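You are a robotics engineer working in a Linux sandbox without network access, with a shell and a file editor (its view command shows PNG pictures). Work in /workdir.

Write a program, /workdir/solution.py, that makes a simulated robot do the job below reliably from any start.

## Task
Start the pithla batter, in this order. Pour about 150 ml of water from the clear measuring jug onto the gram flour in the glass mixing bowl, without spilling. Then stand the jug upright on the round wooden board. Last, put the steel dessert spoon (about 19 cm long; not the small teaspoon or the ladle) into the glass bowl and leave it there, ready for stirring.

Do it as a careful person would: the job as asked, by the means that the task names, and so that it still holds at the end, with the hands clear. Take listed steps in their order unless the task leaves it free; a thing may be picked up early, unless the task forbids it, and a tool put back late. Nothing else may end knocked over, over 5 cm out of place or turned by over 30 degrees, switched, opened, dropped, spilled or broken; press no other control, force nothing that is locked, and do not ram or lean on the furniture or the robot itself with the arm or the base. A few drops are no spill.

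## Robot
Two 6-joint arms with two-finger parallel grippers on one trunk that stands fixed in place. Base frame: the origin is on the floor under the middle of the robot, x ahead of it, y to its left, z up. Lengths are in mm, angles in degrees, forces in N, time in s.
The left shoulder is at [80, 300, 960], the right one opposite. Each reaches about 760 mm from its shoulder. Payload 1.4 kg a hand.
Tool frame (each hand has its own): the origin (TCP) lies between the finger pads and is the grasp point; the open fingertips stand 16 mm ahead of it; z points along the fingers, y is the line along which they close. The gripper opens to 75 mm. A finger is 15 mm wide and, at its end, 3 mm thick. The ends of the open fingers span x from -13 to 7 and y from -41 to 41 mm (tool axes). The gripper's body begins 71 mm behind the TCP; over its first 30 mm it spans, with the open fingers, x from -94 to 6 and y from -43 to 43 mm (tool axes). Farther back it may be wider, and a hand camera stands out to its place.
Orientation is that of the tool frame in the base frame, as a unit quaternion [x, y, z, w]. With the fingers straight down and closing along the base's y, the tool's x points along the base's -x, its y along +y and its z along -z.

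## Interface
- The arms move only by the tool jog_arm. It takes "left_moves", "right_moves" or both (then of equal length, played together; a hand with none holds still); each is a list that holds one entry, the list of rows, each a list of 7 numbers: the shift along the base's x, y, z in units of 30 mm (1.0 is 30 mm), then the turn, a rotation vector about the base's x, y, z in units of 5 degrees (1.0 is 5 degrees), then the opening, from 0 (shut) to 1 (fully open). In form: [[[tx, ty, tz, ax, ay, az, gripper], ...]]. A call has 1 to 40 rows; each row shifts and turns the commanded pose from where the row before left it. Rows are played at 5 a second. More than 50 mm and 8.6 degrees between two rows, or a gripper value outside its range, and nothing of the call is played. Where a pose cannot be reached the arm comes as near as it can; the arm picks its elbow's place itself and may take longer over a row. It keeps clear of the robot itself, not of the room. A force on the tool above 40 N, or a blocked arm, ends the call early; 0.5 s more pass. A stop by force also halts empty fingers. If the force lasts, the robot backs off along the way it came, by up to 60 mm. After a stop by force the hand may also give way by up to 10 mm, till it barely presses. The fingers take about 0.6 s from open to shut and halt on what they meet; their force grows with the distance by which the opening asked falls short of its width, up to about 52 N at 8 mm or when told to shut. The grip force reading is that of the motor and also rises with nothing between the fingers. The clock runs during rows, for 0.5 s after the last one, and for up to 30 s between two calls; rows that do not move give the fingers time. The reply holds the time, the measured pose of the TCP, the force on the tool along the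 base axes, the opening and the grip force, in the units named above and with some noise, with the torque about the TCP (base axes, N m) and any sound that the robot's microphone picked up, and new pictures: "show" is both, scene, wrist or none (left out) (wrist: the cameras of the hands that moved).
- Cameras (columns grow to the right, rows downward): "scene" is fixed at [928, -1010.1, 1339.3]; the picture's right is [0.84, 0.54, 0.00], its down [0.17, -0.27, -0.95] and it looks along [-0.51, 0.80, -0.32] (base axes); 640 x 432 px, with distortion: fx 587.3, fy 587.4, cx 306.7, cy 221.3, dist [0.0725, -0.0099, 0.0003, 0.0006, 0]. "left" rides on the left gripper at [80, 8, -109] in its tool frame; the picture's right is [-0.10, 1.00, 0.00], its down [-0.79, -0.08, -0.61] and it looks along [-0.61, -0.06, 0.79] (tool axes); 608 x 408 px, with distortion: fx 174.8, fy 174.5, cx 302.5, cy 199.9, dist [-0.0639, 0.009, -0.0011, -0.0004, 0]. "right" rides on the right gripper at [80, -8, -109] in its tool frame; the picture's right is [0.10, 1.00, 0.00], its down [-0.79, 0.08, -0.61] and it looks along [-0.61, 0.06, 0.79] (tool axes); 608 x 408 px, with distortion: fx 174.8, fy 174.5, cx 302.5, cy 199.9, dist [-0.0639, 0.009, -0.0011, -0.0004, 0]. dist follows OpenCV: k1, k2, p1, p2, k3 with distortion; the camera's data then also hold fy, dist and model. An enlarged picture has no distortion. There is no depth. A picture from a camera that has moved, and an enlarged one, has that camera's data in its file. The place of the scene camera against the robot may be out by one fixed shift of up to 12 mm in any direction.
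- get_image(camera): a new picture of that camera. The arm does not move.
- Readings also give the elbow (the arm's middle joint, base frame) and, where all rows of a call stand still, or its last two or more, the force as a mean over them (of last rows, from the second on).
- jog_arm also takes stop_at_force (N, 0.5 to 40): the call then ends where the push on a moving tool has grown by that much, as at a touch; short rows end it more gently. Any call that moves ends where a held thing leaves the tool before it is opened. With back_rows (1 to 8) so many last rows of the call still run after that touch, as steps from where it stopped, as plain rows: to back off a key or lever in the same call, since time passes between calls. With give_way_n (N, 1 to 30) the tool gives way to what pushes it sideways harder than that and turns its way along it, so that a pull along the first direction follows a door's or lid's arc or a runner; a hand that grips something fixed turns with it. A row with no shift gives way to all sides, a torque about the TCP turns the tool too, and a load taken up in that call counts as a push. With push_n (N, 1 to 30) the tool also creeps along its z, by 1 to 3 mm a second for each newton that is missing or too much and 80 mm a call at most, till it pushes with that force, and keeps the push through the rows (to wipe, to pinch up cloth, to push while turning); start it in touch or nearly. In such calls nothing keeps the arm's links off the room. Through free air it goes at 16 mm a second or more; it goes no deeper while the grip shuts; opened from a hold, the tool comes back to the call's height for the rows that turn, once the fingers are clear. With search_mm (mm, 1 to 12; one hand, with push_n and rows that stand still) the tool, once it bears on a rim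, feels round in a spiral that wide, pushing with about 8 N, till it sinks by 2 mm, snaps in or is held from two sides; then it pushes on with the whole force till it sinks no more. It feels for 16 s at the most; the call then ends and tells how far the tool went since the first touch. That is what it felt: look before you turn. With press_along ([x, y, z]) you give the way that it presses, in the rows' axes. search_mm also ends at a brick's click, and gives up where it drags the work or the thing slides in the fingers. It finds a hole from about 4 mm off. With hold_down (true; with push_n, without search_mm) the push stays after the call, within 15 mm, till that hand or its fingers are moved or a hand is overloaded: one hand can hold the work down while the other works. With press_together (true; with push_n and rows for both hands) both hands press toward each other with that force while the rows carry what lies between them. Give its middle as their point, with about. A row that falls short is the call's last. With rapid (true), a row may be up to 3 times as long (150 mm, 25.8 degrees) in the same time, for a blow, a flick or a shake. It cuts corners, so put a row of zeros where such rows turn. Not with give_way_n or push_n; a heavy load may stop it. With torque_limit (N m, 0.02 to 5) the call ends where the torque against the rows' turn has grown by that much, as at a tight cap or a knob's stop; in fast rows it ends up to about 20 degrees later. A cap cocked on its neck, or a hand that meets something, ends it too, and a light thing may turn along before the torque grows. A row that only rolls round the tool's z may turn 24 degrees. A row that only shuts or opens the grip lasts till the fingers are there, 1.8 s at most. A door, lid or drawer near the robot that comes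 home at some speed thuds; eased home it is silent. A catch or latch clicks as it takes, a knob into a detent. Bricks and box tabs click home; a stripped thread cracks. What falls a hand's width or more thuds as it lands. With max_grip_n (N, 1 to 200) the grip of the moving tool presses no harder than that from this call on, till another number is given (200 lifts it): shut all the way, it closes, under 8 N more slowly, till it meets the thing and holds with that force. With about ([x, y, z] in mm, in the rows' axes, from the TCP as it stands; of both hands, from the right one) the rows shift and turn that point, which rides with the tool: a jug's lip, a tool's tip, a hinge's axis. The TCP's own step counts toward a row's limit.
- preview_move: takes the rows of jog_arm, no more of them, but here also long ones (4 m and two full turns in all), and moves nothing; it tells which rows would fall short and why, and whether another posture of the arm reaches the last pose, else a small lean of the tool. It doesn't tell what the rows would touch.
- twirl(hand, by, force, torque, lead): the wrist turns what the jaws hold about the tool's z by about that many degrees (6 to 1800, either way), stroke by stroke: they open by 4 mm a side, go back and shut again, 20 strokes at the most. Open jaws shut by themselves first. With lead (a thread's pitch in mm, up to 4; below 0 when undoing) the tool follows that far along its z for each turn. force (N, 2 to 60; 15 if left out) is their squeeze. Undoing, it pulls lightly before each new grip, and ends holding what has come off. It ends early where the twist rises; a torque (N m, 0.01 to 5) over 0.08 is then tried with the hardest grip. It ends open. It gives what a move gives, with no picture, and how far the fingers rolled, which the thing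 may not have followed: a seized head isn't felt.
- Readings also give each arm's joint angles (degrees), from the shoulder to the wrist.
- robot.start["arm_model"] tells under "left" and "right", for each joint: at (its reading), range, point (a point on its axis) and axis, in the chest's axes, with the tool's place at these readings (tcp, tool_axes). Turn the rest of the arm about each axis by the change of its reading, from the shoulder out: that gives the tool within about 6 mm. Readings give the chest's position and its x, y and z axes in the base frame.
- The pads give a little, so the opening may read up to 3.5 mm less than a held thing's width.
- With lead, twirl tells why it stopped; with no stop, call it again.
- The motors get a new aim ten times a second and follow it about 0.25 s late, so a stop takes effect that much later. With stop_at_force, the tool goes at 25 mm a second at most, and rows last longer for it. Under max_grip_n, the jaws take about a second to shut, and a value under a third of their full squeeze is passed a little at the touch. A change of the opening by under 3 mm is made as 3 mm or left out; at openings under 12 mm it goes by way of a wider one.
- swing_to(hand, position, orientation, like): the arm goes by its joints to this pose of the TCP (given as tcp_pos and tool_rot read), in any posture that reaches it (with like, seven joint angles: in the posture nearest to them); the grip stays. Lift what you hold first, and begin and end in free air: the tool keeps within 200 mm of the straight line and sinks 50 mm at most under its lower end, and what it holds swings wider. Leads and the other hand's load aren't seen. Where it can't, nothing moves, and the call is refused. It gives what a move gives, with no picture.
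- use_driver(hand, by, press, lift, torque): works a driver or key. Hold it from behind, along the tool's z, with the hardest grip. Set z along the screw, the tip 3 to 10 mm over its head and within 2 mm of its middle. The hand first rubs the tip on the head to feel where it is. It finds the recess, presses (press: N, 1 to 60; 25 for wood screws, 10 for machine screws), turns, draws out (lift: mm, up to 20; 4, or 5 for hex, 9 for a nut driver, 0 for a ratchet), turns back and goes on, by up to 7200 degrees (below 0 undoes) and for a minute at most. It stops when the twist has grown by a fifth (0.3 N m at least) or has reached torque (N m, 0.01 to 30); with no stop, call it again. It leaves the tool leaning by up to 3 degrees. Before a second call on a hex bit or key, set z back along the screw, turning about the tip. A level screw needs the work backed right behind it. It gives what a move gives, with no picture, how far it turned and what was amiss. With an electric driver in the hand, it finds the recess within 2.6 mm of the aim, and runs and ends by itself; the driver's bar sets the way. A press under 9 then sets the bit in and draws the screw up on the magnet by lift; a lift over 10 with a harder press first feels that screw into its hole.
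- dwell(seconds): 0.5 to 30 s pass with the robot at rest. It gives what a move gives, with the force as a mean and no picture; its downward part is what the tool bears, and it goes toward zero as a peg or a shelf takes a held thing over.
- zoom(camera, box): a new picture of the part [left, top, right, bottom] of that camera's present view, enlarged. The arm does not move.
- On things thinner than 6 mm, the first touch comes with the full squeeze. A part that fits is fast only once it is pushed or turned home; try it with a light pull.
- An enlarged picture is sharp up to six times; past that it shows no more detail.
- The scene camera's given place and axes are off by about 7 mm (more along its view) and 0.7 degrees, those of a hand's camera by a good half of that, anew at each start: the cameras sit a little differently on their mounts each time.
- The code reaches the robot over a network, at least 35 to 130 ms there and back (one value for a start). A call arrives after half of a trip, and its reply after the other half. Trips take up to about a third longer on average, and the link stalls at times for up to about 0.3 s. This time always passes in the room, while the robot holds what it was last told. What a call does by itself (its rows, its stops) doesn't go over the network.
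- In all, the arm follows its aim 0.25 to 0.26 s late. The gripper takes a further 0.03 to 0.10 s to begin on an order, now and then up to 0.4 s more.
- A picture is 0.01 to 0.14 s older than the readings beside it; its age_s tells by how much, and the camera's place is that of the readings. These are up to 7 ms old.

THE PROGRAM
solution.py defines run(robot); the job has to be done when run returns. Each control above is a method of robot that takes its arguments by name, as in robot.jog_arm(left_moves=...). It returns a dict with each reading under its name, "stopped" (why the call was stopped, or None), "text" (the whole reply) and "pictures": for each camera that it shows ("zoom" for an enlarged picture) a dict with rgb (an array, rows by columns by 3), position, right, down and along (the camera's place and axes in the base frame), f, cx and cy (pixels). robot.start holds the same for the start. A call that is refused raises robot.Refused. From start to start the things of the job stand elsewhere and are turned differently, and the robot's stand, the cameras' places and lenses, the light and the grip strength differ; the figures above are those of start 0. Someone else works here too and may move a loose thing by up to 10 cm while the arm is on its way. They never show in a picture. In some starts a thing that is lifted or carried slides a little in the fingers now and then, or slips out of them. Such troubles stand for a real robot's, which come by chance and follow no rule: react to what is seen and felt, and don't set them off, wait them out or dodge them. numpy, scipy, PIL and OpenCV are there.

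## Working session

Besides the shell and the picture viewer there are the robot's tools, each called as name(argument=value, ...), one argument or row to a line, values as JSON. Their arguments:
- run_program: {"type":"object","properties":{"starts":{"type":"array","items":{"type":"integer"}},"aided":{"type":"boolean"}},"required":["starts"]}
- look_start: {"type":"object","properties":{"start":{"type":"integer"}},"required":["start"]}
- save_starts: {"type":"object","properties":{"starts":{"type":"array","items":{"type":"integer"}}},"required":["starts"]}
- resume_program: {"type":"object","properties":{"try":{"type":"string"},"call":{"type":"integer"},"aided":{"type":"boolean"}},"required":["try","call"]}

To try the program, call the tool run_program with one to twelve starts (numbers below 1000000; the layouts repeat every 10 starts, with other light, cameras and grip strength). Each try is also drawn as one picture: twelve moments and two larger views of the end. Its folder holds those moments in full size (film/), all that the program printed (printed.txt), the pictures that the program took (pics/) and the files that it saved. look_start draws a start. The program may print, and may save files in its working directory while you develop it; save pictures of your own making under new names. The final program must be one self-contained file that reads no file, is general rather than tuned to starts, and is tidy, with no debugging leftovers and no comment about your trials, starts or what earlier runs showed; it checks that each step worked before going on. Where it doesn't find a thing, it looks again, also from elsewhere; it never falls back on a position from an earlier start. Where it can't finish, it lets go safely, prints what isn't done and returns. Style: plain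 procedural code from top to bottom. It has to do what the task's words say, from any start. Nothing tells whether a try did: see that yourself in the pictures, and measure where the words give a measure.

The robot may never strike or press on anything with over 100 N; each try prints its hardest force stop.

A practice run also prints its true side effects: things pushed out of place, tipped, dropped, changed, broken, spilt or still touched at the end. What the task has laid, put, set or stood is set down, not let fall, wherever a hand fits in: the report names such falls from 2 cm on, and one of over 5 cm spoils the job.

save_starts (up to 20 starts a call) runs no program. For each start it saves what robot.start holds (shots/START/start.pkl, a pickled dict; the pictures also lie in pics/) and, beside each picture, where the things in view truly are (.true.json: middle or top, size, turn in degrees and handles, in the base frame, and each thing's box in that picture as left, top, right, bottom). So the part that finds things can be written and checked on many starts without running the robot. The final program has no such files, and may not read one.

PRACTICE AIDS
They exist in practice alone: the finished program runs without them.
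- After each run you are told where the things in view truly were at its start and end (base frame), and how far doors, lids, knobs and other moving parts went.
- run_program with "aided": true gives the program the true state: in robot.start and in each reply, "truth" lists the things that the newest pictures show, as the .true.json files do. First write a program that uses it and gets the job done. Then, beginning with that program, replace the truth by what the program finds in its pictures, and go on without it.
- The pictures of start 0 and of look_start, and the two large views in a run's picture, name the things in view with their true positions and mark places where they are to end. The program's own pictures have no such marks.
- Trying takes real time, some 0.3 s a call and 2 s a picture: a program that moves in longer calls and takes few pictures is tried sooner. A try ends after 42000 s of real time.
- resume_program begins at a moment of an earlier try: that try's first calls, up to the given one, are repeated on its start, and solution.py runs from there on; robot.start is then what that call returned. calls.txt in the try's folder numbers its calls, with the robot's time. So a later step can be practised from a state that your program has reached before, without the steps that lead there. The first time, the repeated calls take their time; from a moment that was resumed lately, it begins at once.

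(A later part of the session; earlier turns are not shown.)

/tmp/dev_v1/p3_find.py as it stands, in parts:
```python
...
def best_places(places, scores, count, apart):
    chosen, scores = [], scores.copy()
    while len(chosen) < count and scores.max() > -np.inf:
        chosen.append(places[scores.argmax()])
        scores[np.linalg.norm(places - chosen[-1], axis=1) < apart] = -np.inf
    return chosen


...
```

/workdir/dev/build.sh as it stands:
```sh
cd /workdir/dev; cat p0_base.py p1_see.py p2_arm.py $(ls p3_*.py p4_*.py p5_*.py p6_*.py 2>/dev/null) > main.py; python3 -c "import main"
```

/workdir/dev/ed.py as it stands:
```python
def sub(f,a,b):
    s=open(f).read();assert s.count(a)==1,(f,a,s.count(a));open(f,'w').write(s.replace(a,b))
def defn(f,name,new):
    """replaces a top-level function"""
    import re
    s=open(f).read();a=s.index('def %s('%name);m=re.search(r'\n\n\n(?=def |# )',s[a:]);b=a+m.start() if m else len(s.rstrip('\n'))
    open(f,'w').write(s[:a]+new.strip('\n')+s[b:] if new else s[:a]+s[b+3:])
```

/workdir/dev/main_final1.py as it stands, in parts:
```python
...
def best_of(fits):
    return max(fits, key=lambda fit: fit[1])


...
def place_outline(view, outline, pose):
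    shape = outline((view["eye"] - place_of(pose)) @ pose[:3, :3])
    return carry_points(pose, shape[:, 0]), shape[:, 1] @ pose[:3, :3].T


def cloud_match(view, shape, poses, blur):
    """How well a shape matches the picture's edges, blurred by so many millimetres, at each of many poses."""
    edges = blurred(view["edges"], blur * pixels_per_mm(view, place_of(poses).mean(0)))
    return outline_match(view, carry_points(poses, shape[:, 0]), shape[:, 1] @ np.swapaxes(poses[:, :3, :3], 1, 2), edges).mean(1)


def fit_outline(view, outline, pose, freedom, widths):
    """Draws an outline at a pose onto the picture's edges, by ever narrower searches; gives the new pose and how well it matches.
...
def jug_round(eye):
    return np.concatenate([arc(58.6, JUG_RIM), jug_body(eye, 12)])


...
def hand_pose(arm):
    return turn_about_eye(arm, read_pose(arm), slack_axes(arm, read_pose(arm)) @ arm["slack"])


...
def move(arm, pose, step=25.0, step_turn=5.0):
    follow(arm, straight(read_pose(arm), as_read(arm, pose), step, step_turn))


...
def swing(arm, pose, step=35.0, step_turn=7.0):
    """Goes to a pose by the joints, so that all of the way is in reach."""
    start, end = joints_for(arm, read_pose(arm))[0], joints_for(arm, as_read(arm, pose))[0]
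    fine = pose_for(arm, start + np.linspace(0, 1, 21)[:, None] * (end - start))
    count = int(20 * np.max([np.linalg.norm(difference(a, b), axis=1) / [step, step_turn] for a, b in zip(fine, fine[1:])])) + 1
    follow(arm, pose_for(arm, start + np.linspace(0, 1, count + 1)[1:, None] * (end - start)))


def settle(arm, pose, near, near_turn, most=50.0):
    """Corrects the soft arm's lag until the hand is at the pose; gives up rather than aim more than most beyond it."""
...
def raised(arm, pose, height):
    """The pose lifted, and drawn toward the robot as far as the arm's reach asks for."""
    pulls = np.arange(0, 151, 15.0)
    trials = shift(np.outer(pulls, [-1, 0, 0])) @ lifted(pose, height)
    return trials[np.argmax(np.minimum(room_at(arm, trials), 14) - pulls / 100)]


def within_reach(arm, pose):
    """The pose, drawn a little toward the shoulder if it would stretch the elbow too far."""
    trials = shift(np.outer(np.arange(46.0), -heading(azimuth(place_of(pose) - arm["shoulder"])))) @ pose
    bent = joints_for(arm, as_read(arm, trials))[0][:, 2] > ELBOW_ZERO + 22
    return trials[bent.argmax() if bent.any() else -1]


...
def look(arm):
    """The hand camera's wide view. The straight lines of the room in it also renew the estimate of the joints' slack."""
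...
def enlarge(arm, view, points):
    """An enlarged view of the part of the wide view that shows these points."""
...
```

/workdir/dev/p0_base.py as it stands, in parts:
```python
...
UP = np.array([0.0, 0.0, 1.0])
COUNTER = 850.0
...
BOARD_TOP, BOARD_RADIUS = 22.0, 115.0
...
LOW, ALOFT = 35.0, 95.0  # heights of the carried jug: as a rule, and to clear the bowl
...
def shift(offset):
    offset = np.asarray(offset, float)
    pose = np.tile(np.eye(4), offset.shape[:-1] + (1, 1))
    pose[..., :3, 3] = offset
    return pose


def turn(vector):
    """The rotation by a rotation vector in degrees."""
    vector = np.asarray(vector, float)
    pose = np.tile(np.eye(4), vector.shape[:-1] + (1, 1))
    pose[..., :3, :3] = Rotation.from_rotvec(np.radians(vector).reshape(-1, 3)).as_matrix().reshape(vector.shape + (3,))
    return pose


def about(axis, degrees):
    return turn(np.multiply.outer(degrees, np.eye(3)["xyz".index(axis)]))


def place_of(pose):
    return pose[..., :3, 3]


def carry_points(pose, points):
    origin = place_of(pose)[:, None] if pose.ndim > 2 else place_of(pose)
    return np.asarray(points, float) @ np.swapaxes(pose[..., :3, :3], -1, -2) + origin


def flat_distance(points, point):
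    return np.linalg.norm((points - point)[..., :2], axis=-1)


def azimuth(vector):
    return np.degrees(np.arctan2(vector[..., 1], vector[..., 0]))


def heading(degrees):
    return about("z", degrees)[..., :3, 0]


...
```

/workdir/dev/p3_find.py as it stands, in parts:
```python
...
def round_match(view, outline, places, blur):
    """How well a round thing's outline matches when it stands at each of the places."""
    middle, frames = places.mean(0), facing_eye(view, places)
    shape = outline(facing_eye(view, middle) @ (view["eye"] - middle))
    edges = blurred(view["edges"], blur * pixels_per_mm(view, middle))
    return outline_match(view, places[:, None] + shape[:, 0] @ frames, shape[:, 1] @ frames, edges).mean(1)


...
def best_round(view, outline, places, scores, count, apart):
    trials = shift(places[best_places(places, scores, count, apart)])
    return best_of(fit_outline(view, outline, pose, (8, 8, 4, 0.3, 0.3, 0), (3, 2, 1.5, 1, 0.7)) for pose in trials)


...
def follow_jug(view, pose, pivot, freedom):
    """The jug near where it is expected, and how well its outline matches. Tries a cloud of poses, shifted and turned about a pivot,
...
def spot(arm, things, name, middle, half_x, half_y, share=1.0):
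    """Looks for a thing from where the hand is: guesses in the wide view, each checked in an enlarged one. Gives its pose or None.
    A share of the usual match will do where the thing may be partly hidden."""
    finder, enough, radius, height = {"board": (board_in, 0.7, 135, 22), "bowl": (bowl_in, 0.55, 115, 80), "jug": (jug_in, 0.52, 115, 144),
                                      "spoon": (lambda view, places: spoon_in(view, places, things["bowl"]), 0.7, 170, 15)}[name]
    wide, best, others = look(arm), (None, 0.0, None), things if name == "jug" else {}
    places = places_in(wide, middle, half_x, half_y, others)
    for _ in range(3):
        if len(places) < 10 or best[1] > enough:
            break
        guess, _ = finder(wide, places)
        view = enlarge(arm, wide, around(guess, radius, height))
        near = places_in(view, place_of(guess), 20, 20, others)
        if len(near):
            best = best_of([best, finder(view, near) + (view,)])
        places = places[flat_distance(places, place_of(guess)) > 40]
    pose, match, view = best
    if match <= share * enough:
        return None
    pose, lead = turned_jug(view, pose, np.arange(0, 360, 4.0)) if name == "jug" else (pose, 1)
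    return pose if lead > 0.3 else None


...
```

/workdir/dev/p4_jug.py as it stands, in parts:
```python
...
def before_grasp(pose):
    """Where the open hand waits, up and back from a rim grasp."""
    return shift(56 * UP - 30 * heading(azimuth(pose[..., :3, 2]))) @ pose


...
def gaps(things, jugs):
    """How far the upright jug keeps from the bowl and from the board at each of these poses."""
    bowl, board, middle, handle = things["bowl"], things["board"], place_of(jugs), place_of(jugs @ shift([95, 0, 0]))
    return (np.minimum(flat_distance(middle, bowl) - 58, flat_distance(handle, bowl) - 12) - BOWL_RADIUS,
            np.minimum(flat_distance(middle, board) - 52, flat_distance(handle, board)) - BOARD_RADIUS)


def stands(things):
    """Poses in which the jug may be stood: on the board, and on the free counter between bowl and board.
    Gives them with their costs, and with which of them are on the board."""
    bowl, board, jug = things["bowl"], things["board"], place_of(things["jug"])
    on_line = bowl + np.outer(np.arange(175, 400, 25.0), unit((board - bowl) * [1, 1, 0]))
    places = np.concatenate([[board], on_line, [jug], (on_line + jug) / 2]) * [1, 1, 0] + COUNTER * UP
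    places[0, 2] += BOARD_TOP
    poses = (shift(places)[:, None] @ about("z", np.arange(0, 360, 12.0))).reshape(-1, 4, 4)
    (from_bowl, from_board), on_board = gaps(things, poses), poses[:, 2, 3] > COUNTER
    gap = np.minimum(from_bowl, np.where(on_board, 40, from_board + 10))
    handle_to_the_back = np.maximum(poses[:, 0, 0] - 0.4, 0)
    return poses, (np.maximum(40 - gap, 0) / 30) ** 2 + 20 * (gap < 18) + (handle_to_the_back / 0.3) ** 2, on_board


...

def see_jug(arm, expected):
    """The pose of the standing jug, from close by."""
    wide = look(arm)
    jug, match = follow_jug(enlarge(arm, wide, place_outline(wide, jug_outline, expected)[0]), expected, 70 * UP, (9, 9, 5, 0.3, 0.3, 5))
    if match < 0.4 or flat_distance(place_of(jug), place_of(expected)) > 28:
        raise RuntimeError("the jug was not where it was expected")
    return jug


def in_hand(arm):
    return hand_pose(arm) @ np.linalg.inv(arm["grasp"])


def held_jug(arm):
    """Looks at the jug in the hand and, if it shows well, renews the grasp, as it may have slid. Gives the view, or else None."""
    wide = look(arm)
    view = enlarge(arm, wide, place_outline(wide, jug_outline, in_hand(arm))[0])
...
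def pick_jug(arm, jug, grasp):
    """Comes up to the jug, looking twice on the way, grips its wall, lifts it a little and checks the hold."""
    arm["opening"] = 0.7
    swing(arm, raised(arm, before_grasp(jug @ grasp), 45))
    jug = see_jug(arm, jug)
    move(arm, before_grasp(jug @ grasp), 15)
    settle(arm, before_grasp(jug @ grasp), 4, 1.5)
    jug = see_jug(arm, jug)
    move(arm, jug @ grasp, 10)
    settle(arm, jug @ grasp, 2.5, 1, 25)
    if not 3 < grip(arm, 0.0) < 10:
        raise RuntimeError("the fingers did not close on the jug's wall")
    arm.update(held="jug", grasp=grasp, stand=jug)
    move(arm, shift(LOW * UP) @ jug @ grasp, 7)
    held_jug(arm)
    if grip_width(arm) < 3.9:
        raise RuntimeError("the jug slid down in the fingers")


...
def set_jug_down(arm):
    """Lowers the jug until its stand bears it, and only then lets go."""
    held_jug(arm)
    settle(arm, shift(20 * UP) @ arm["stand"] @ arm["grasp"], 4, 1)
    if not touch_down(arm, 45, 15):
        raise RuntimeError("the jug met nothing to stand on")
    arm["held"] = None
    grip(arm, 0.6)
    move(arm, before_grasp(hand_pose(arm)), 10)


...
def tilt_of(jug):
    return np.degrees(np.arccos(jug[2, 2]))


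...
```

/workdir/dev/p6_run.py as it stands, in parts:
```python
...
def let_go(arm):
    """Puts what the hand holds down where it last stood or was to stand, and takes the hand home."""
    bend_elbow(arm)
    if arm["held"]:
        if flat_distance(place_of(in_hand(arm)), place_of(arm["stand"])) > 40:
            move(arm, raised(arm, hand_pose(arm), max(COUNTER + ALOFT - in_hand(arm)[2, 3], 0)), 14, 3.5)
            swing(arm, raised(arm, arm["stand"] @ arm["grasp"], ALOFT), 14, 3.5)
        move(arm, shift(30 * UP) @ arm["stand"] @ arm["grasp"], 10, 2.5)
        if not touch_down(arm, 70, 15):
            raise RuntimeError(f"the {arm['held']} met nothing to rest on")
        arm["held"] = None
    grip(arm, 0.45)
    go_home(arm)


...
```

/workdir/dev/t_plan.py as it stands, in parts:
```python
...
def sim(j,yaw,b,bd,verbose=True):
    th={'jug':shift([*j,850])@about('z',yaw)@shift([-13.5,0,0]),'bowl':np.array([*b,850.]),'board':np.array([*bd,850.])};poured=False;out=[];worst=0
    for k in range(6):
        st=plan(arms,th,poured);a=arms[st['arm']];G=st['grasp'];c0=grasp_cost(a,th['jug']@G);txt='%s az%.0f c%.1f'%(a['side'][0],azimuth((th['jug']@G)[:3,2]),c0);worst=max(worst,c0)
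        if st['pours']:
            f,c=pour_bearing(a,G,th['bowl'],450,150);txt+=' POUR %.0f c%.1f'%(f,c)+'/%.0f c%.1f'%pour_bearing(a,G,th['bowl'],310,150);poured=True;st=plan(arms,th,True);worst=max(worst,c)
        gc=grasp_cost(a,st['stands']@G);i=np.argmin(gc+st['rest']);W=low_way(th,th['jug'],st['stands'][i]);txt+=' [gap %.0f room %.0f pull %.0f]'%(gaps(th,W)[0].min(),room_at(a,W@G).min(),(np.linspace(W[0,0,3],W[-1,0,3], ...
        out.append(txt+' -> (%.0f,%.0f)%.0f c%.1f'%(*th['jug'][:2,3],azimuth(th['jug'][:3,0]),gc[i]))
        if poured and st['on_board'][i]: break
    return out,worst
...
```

View /workdir/pics/b.png

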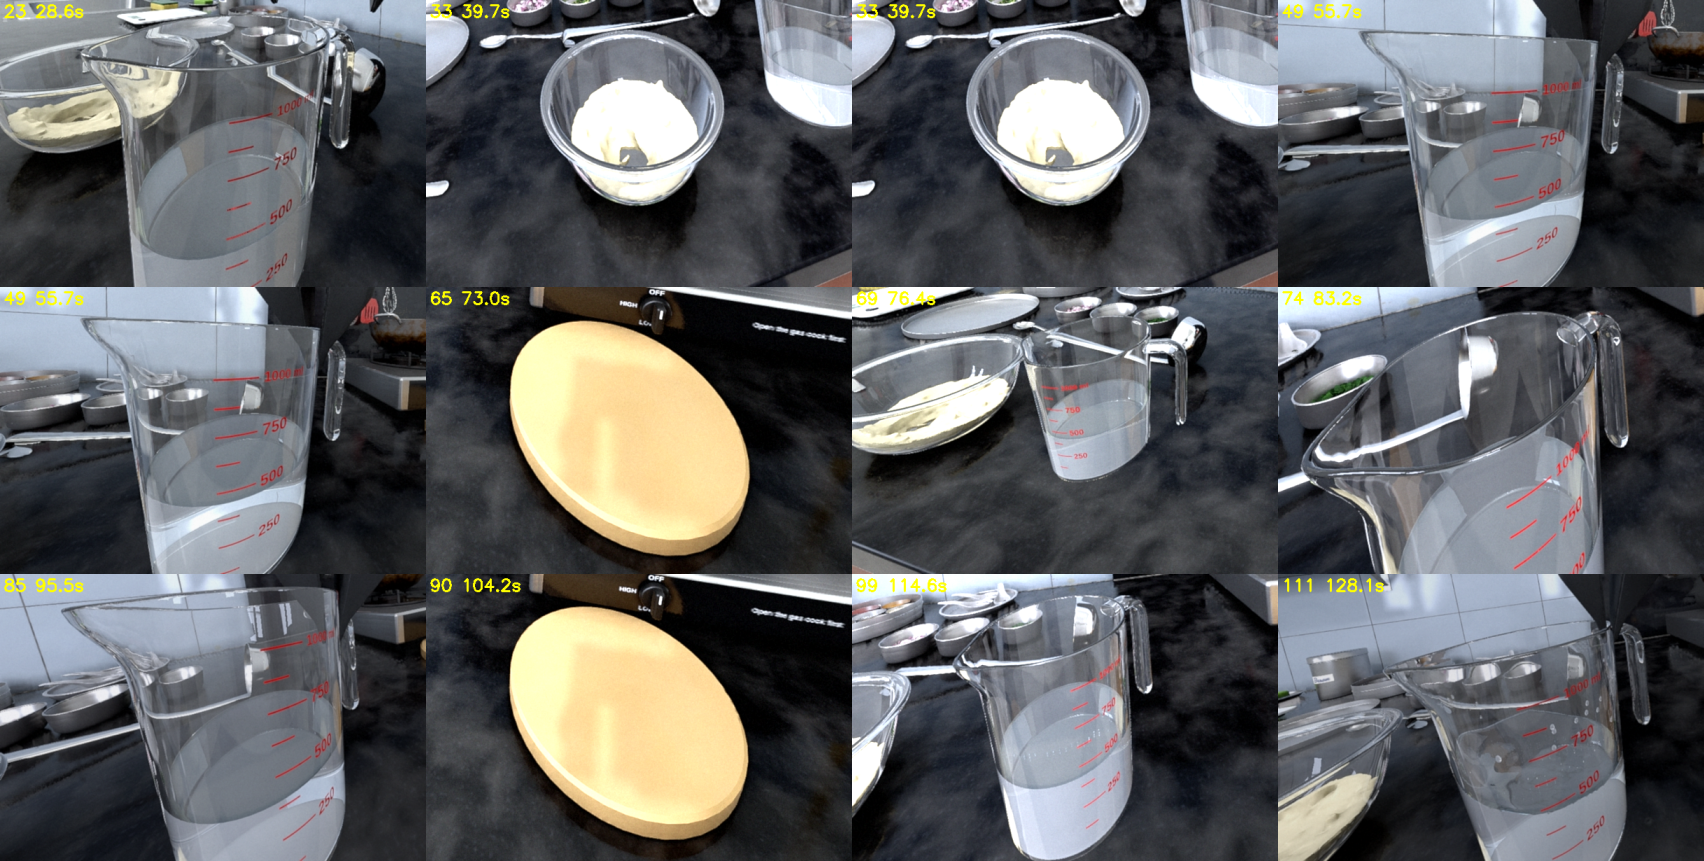

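View /workdir/pics/a.png

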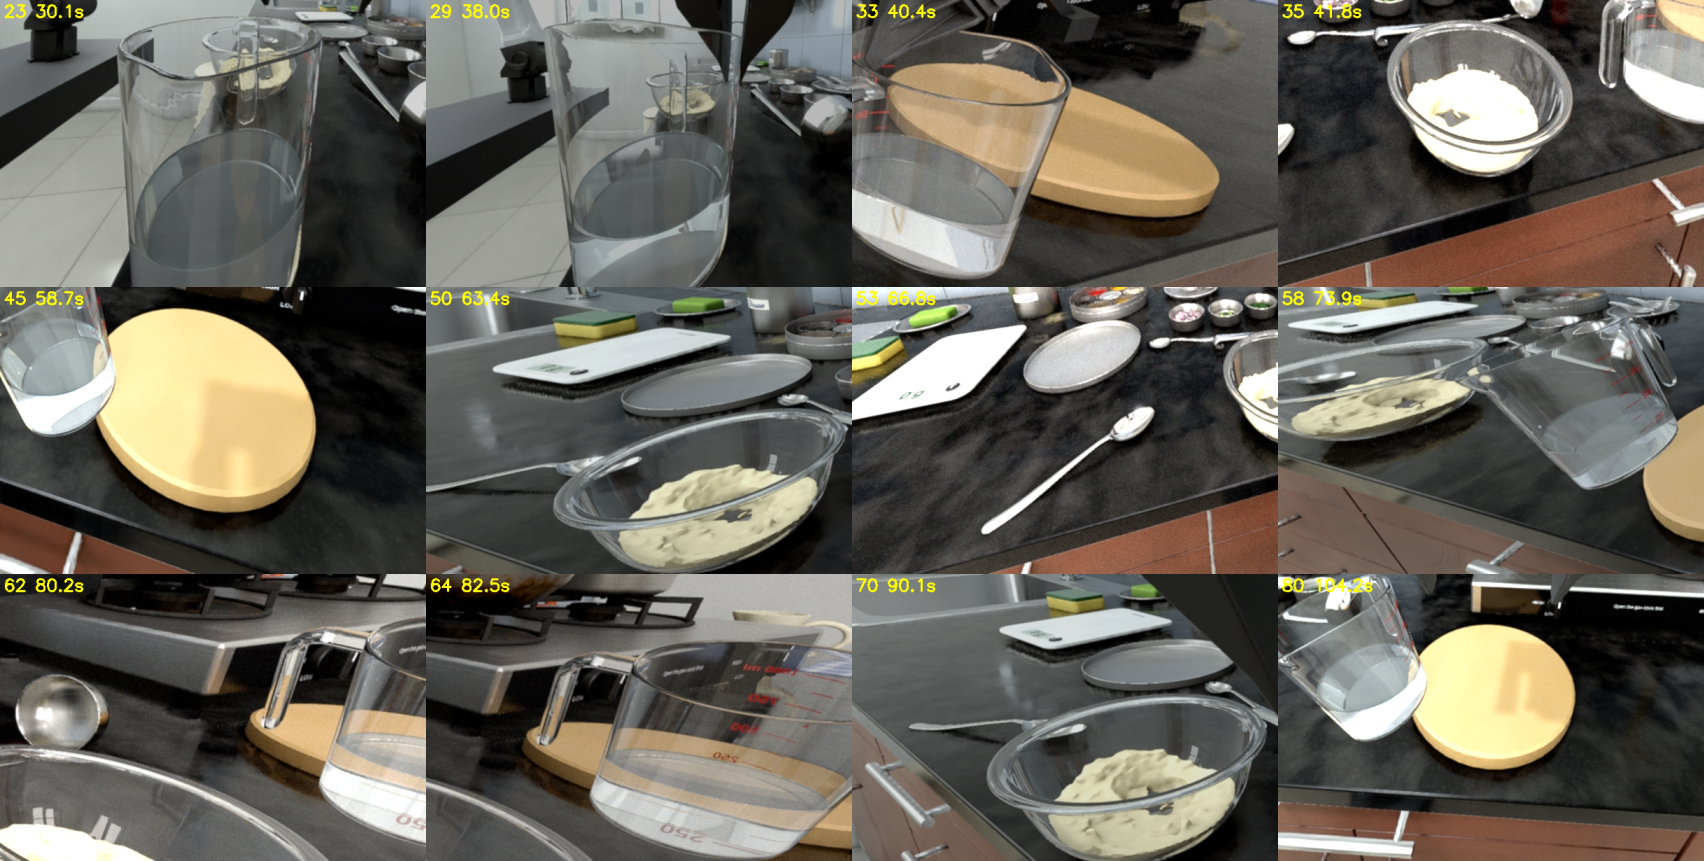

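```bash
cd /workdir/dev; python t_plan.py | cut -c1-330; python - <<'E'
from ed import *
defn('p3_find.py','jug_in','''def leaning(places, board):
    """The poses of a jug that rests at these places with one side of its foot on the board's edge."""
    tilt = np.arctan(BOARD_TOP / (np.clip(flat_distance(places, board), 113, 163) - 65))
    axis = np.cross(UP, heading(azimuth(places - board)))
    return shift(places * [1, 1, 0] + np.outer(COUNTER + 50 * np.sin(tilt), UP)) @ turn(axis * np.degrees(tilt)[:, None])


def jug_in(view, places, board):
    """The jug by its round outline alone, upright or leaning as it may after a slip. The pose says nothing of its handle yet."""
    fits = [best_round(view, jug_round, places, round_match(view, jug_round, places, 1.8), 6, 10)]
    ring = places[np.abs(flat_distance(places, board) - 140) < 40]
    if len(ring):
        poses = leaning(ring, board) @ about("z", azimuth(view["eye"] - ring))
        scores = cloud_match(view, jug_round(carry_points(np.linalg.inv(poses[0]), view["eye"])), poses, 1.8)
        for k in best_places(ring, scores, 4, 10):
            pose, match = fit_outline(view, jug_round, poses[k], (8, 8, 4, 2.5, 2.5, 0), (3, 2, 1.5, 1, 0.7))
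            fits.append((pose, match - 0.04))
    return best_of(fits)
''')
sub('p3_find.py','''(bowl_in, 0.55, 115, 80), "jug": (jug_in, 0.52, 115, 144),
''','''(bowl_in, 0.55, 115, 80),
                                      "jug": (lambda view, places: jug_in(view, places, things["board"]), 0.52, 115, 144),
''')
defn('p4_jug.py','tilt_of','')
sub('p0_base.py','def heading(degrees):','''def tilt_of(pose):
    return np.degrees(np.arccos(min(pose[2, 2], 1.0)))


def heading(degrees):''')
defn('p4_jug.py','see_jug','''def see_jug(arm, expected):
    """The pose of the resting jug, from close by."""
    wide, lean = look(arm), 2.5 if tilt_of(expected) > 6 else 0.3
    jug, match = follow_jug(enlarge(arm, wide, place_outline(wide, jug_outline, expected)[0]), expected, 70 * UP, (9, 9, 5, lean, lean, 5))
    if match < 0.4 or flat_distance(place_of(jug), place_of(expected)) > 28:
        raise RuntimeError("the jug was not where it was expected")
    return jug


def upright(jug):
    """Where the jug can stand: where it is or, if it leans on the board's edge, a little farther the way it leans."""
    if tilt_of(jug) < 6:
        return jug
    place = place_of(jug) + 3 * (tilt_of(jug) - 3) * heading(azimuth(jug[:3, 2]))
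    return shift([place[0], place[1], COUNTER]) @ about("z", azimuth(jug[:3, 0]))
''')
sub('p4_jug.py','''    swing(arm, raised(arm, before_grasp(jug @ grasp), 45))
    jug = see_jug(arm, jug)
    move(arm, before_grasp(jug @ grasp), 15)
    settle(arm, before_grasp(jug @ grasp), 4, 1.5)
''','''    swing(arm, raised(arm, jug @ before_grasp(grasp), 45))
    jug = see_jug(arm, jug)
    move(arm, jug @ before_grasp(grasp), 15)
    settle(arm, jug @ before_grasp(grasp), 4, 1.5)
''')
sub('p4_jug.py','grasp=grasp, stand=jug)','grasp=grasp, stand=upright(jug))')
sub('p4_jug.py','''    move(arm, shift(LOW * UP) @ jug @ grasp, 7)''','''    move(arm, within_reach(arm, shift(LOW * UP) @ jug @ grasp), 7)''')
sub('p4_jug.py','''    settle(arm, shift(20 * UP) @ arm["stand"] @ arm["grasp"], 4, 1)''','''    settle(arm, within_reach(arm, shift(20 * UP) @ arm["stand"] @ arm["grasp"]), 4, 1)''')
sub('p4_jug.py','''    move(arm, before_grasp(hand_pose(arm)), 10)''','''    move(arm, within_reach(arm, before_grasp(hand_pose(arm))), 10)''')
sub('p6_run.py','''        move(arm, shift(30 * UP) @ arm["stand"] @ arm["grasp"], 10, 2.5)''','''        move(arm, within_reach(arm, shift(25 * UP) @ arm["stand"] @ arm["grasp"]), 10, 2.5)''')
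sub('p4_jug.py','''    gap = np.minimum(from_bowl, np.where(on_board, 40, from_board + 10))
''','''    gap = np.minimum(from_bowl, np.where(on_board, 40, from_board + 10))
    near_board = np.where(on_board, 0, np.maximum(60 - from_board, 0))
''')
sub('p4_jug.py','''    return poses, (np.maximum(40 - gap, 0) / 30) ** 2 + 20 * (gap < 18) + (handle_to_the_back / 0.3) ** 2, on_board''','''    return poses, (np.maximum(40 - gap, 0) / 30) ** 2 + 20 * (gap < 18) + (near_board / 55) ** 2 + (handle_to_the_back / 0.3) ** 2, on_board''')
sub('t_plan.py',"txt+=' [gap %.0f room %.0f pull %.0f]'%(gaps(th,W)[0].min(),","txt+=' [gap %.0f/%.0f room %.0f pull %.0f]'%(gaps(th,W)[0].min(),gaps(th,W)[1].min(),")
E
sh build.sh; echo; python t_plan.py | cut -c1-330
```

```text
0 r az68 c0.0 [gap 65 room 20 pull 29] -> (496,-303)-36 c0.3 | r az14 c0.0 POUR 130 c0.2/150 c0.6 [gap 200 room 36 pull 0] -> (512,-496)-120 c0.0 2s
1 l az-26 c0.2 POUR 85 c0.0/105 c0.1 [gap 50 room 17 pull 0] -> (582,1)-108 c0.0 | r az58 c0.0 [gap 50 room 22 pull 0] -> (602,-325)180 c0.0 2s
2 r az82 c0.7 POUR 130 c0.2/130 c0.2 [gap 74 room 16 pull 25] -> (522,-372)-108 c0.0 1s
3 r az64 c0.0 [gap 102 room 29 pull 15] -> (483,-4)-72 c0.0 | l az-22 c0.0 POUR 95 c0.0/115 c0.8 [gap 50 room 30 pull 0] -> (482,71)-132 c0.0 | r az36 c0.0 [gap 50 room 29 pull 0] -> (484,-246)144 c0.0 3s
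4 r az-9 c0.0 [gap 50 room 41 pull 0] -> (457,-108)-84 c0.0 | r az-34 c0.0 POUR 130 c0.2/145 c0.5 [gap 50 room 33 pull 0] -> (461,-502)-132 c0.0 2s
5 r az35 c0.0 [gap 76 room 33 pull 2] -> (473,-15)-72 c0.0 | l az-22 c0.0 POUR 90 c0.0/110 c0.9 [gap 50 room 31 pull 0] -> (469,35)-144 c0.0 | r az24 c0.0 [gap 50 room 36 pull 0] -> (503,-381)132 c0.0 2s
6 r az8 c0.0 [gap 77 room 20 pull 0] -> (586,-176)-96 c0.0 | r az-46 c0.0 POUR 125 c1.1/125 c1.1 [gap 125 room 21 pull 0] -> (599,-405)-108 c0.0 2s
8 r az42 c0.0 POUR 120 c0.1/145 c0.7 [gap 37 room 28 pull 0] -> (550,-539)-120 c0.0 1s
9 r az77 c0.0 [gap 42 room 29 pull 0] -> (443,-71)36 c0.0 | r az86 c0.4 POUR 135 c0.3/140 c0.3 [gap 91 room 22 pull 28] -> (518,-317)-108 c0.0 1s

0 r az68 c0.0 [gap 65/27 room 20 pull 29] -> (496,-303)-36 c0.3 | r az14 c0.0 POUR 130 c0.2/150 c0.6 [gap 200/-167 room 36 pull 0] -> (512,-496)-120 c0.0 1s
1 l az-26 c0.2 POUR 85 c0.0/105 c0.1 [gap 50/115 room 17 pull 0] -> (582,1)-108 c0.0 | r az58 c0.0 [gap 50/-167 room 22 pull 0] -> (602,-325)180 c0.0 1s
2 r az82 c0.7 POUR 130 c0.2/130 c0.2 [gap 74/-167 room 16 pull 25] -> (522,-372)-108 c0.0 1s
3 l az4 c0.0 [gap 50/104 room 27 pull 15] -> (482,71)-72 c0.0 | l az-22 c0.0 POUR 95 c0.0/115 c0.8 [gap 50/107 room 38 pull 0] -> (482,71)-132 c0.0 | r az36 c0.0 [gap 50/-167 room 29 pull 0] -> (484,-246)144 c0.0 2s
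4 r az-9 c0.0 [gap 50/178 room 41 pull 0] -> (457,-108)-84 c0.0 | r az-34 c0.0 POUR 130 c0.2/145 c0.5 [gap 50/-167 room 33 pull 0] -> (461,-502)-132 c0.0 1s
5 r az35 c0.0 [gap 76/160 room 33 pull 2] -> (473,-15)-72 c0.0 | l az-22 c0.0 POUR 90 c0.0/110 c0.9 [gap 50/160 room 31 pull 0] -> (469,35)-144 c0.0 | r az24 c0.0 [gap 50/-167 room 36 pull 0] -> (503,-381)132 c0.0 2s
6 r az8 c0.0 [gap 77/47 room 20 pull 0] -> (584,-151)-96 c0.0 | r az-46 c0.4 POUR 125 c1.1/125 c1.1 [gap 100/-167 room 20 pull 0] -> (599,-405)-108 c0.0 2s
8 r az42 c0.0 POUR 120 c0.1/145 c0.7 [gap 37/-167 room 28 pull 0] -> (550,-539)-120 c0.0 1s
9 r az77 c0.0 [gap 42/90 room 29 pull 0] -> (443,-71)36 c0.0 | r az86 c0.4 POUR 135 c0.3/140 c0.3 [gap 91/-167 room 22 pull 28] -> (518,-317)-108 c0.0 2s
```

```bash
cd /workdir; ls dev; wc -l dev/p*.py; cat dev/build.sh
```

```text
__pycache__
brief.sh
build.sh
count
ds.py
ed.py
feas.py
feas2.py
feas3.py
fitjug0.py
fitjug1.py
fitspoon.py
h.pkl
kin.py
lad.py
last.sh
lib.py
main.py
main_025.py
main_final1.py
manh.py
mont.py
off.py
off2.py
old7
old_p5.txt
p0_base.py
p1_see.py
p2_arm.py
p3_find.py
p4_jug.py
p5_spoon.py
p6_run.py
pic.py
rd.py
rj.py
rl.py
see.py
see_old.py
slides.py
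sol_wrap.py
spy.py
stages.py
t_43.py
t_56.py
t_bowl0.py
t_cal.py
t_cal2.py
t_cal3.py
t_cem.py
t_cem2.py
t_cem3.py
t_find.py
t_fl.py
t_gw.py
t_hand.py
t_hd.py
t_held.py
t_in.py
t_isin.py
t_isin2.py
t_isin3.py
t_jug.py
t_kin.py
t_lag.py
t_lag2.py
t_level.py
t_near.py
t_nudge.py
t_off.py
t_plan.py
t_plan2.py
t_plan3.py
t_pour.py
t_pour2.py
t_rt.py
t_rt2.py
t_rt3.py
t_shape.py
t_sl.py
t_sp.py
t_sp3.py
t_sp4.py
t_w.py
t_w2.py
t_x.py
t_yaw.py
t_yaw2.py
t_yaw3.py
t_yw.py
tv.py
w.pkl
wrap.py
x_cal.py
x_near.py
x_slide.py
x_spoon.py
xvar.txt
yaw.pkl
  123 dev/p0_base.py
  259 dev/p1_see.py
  197 dev/p2_arm.py
  252 dev/p3_find.py
  309 dev/p4_jug.py
  175 dev/p5_spoon.py
   49 dev/p6_run.py
    9 dev/pic.py
 1373 total
cd /workdir/dev; cat p0_base.py p1_see.py p2_arm.py $(ls p3_*.py p4_*.py p5_*.py p6_*.py 2>/dev/null) > main.py; python3 -c "import main"
```

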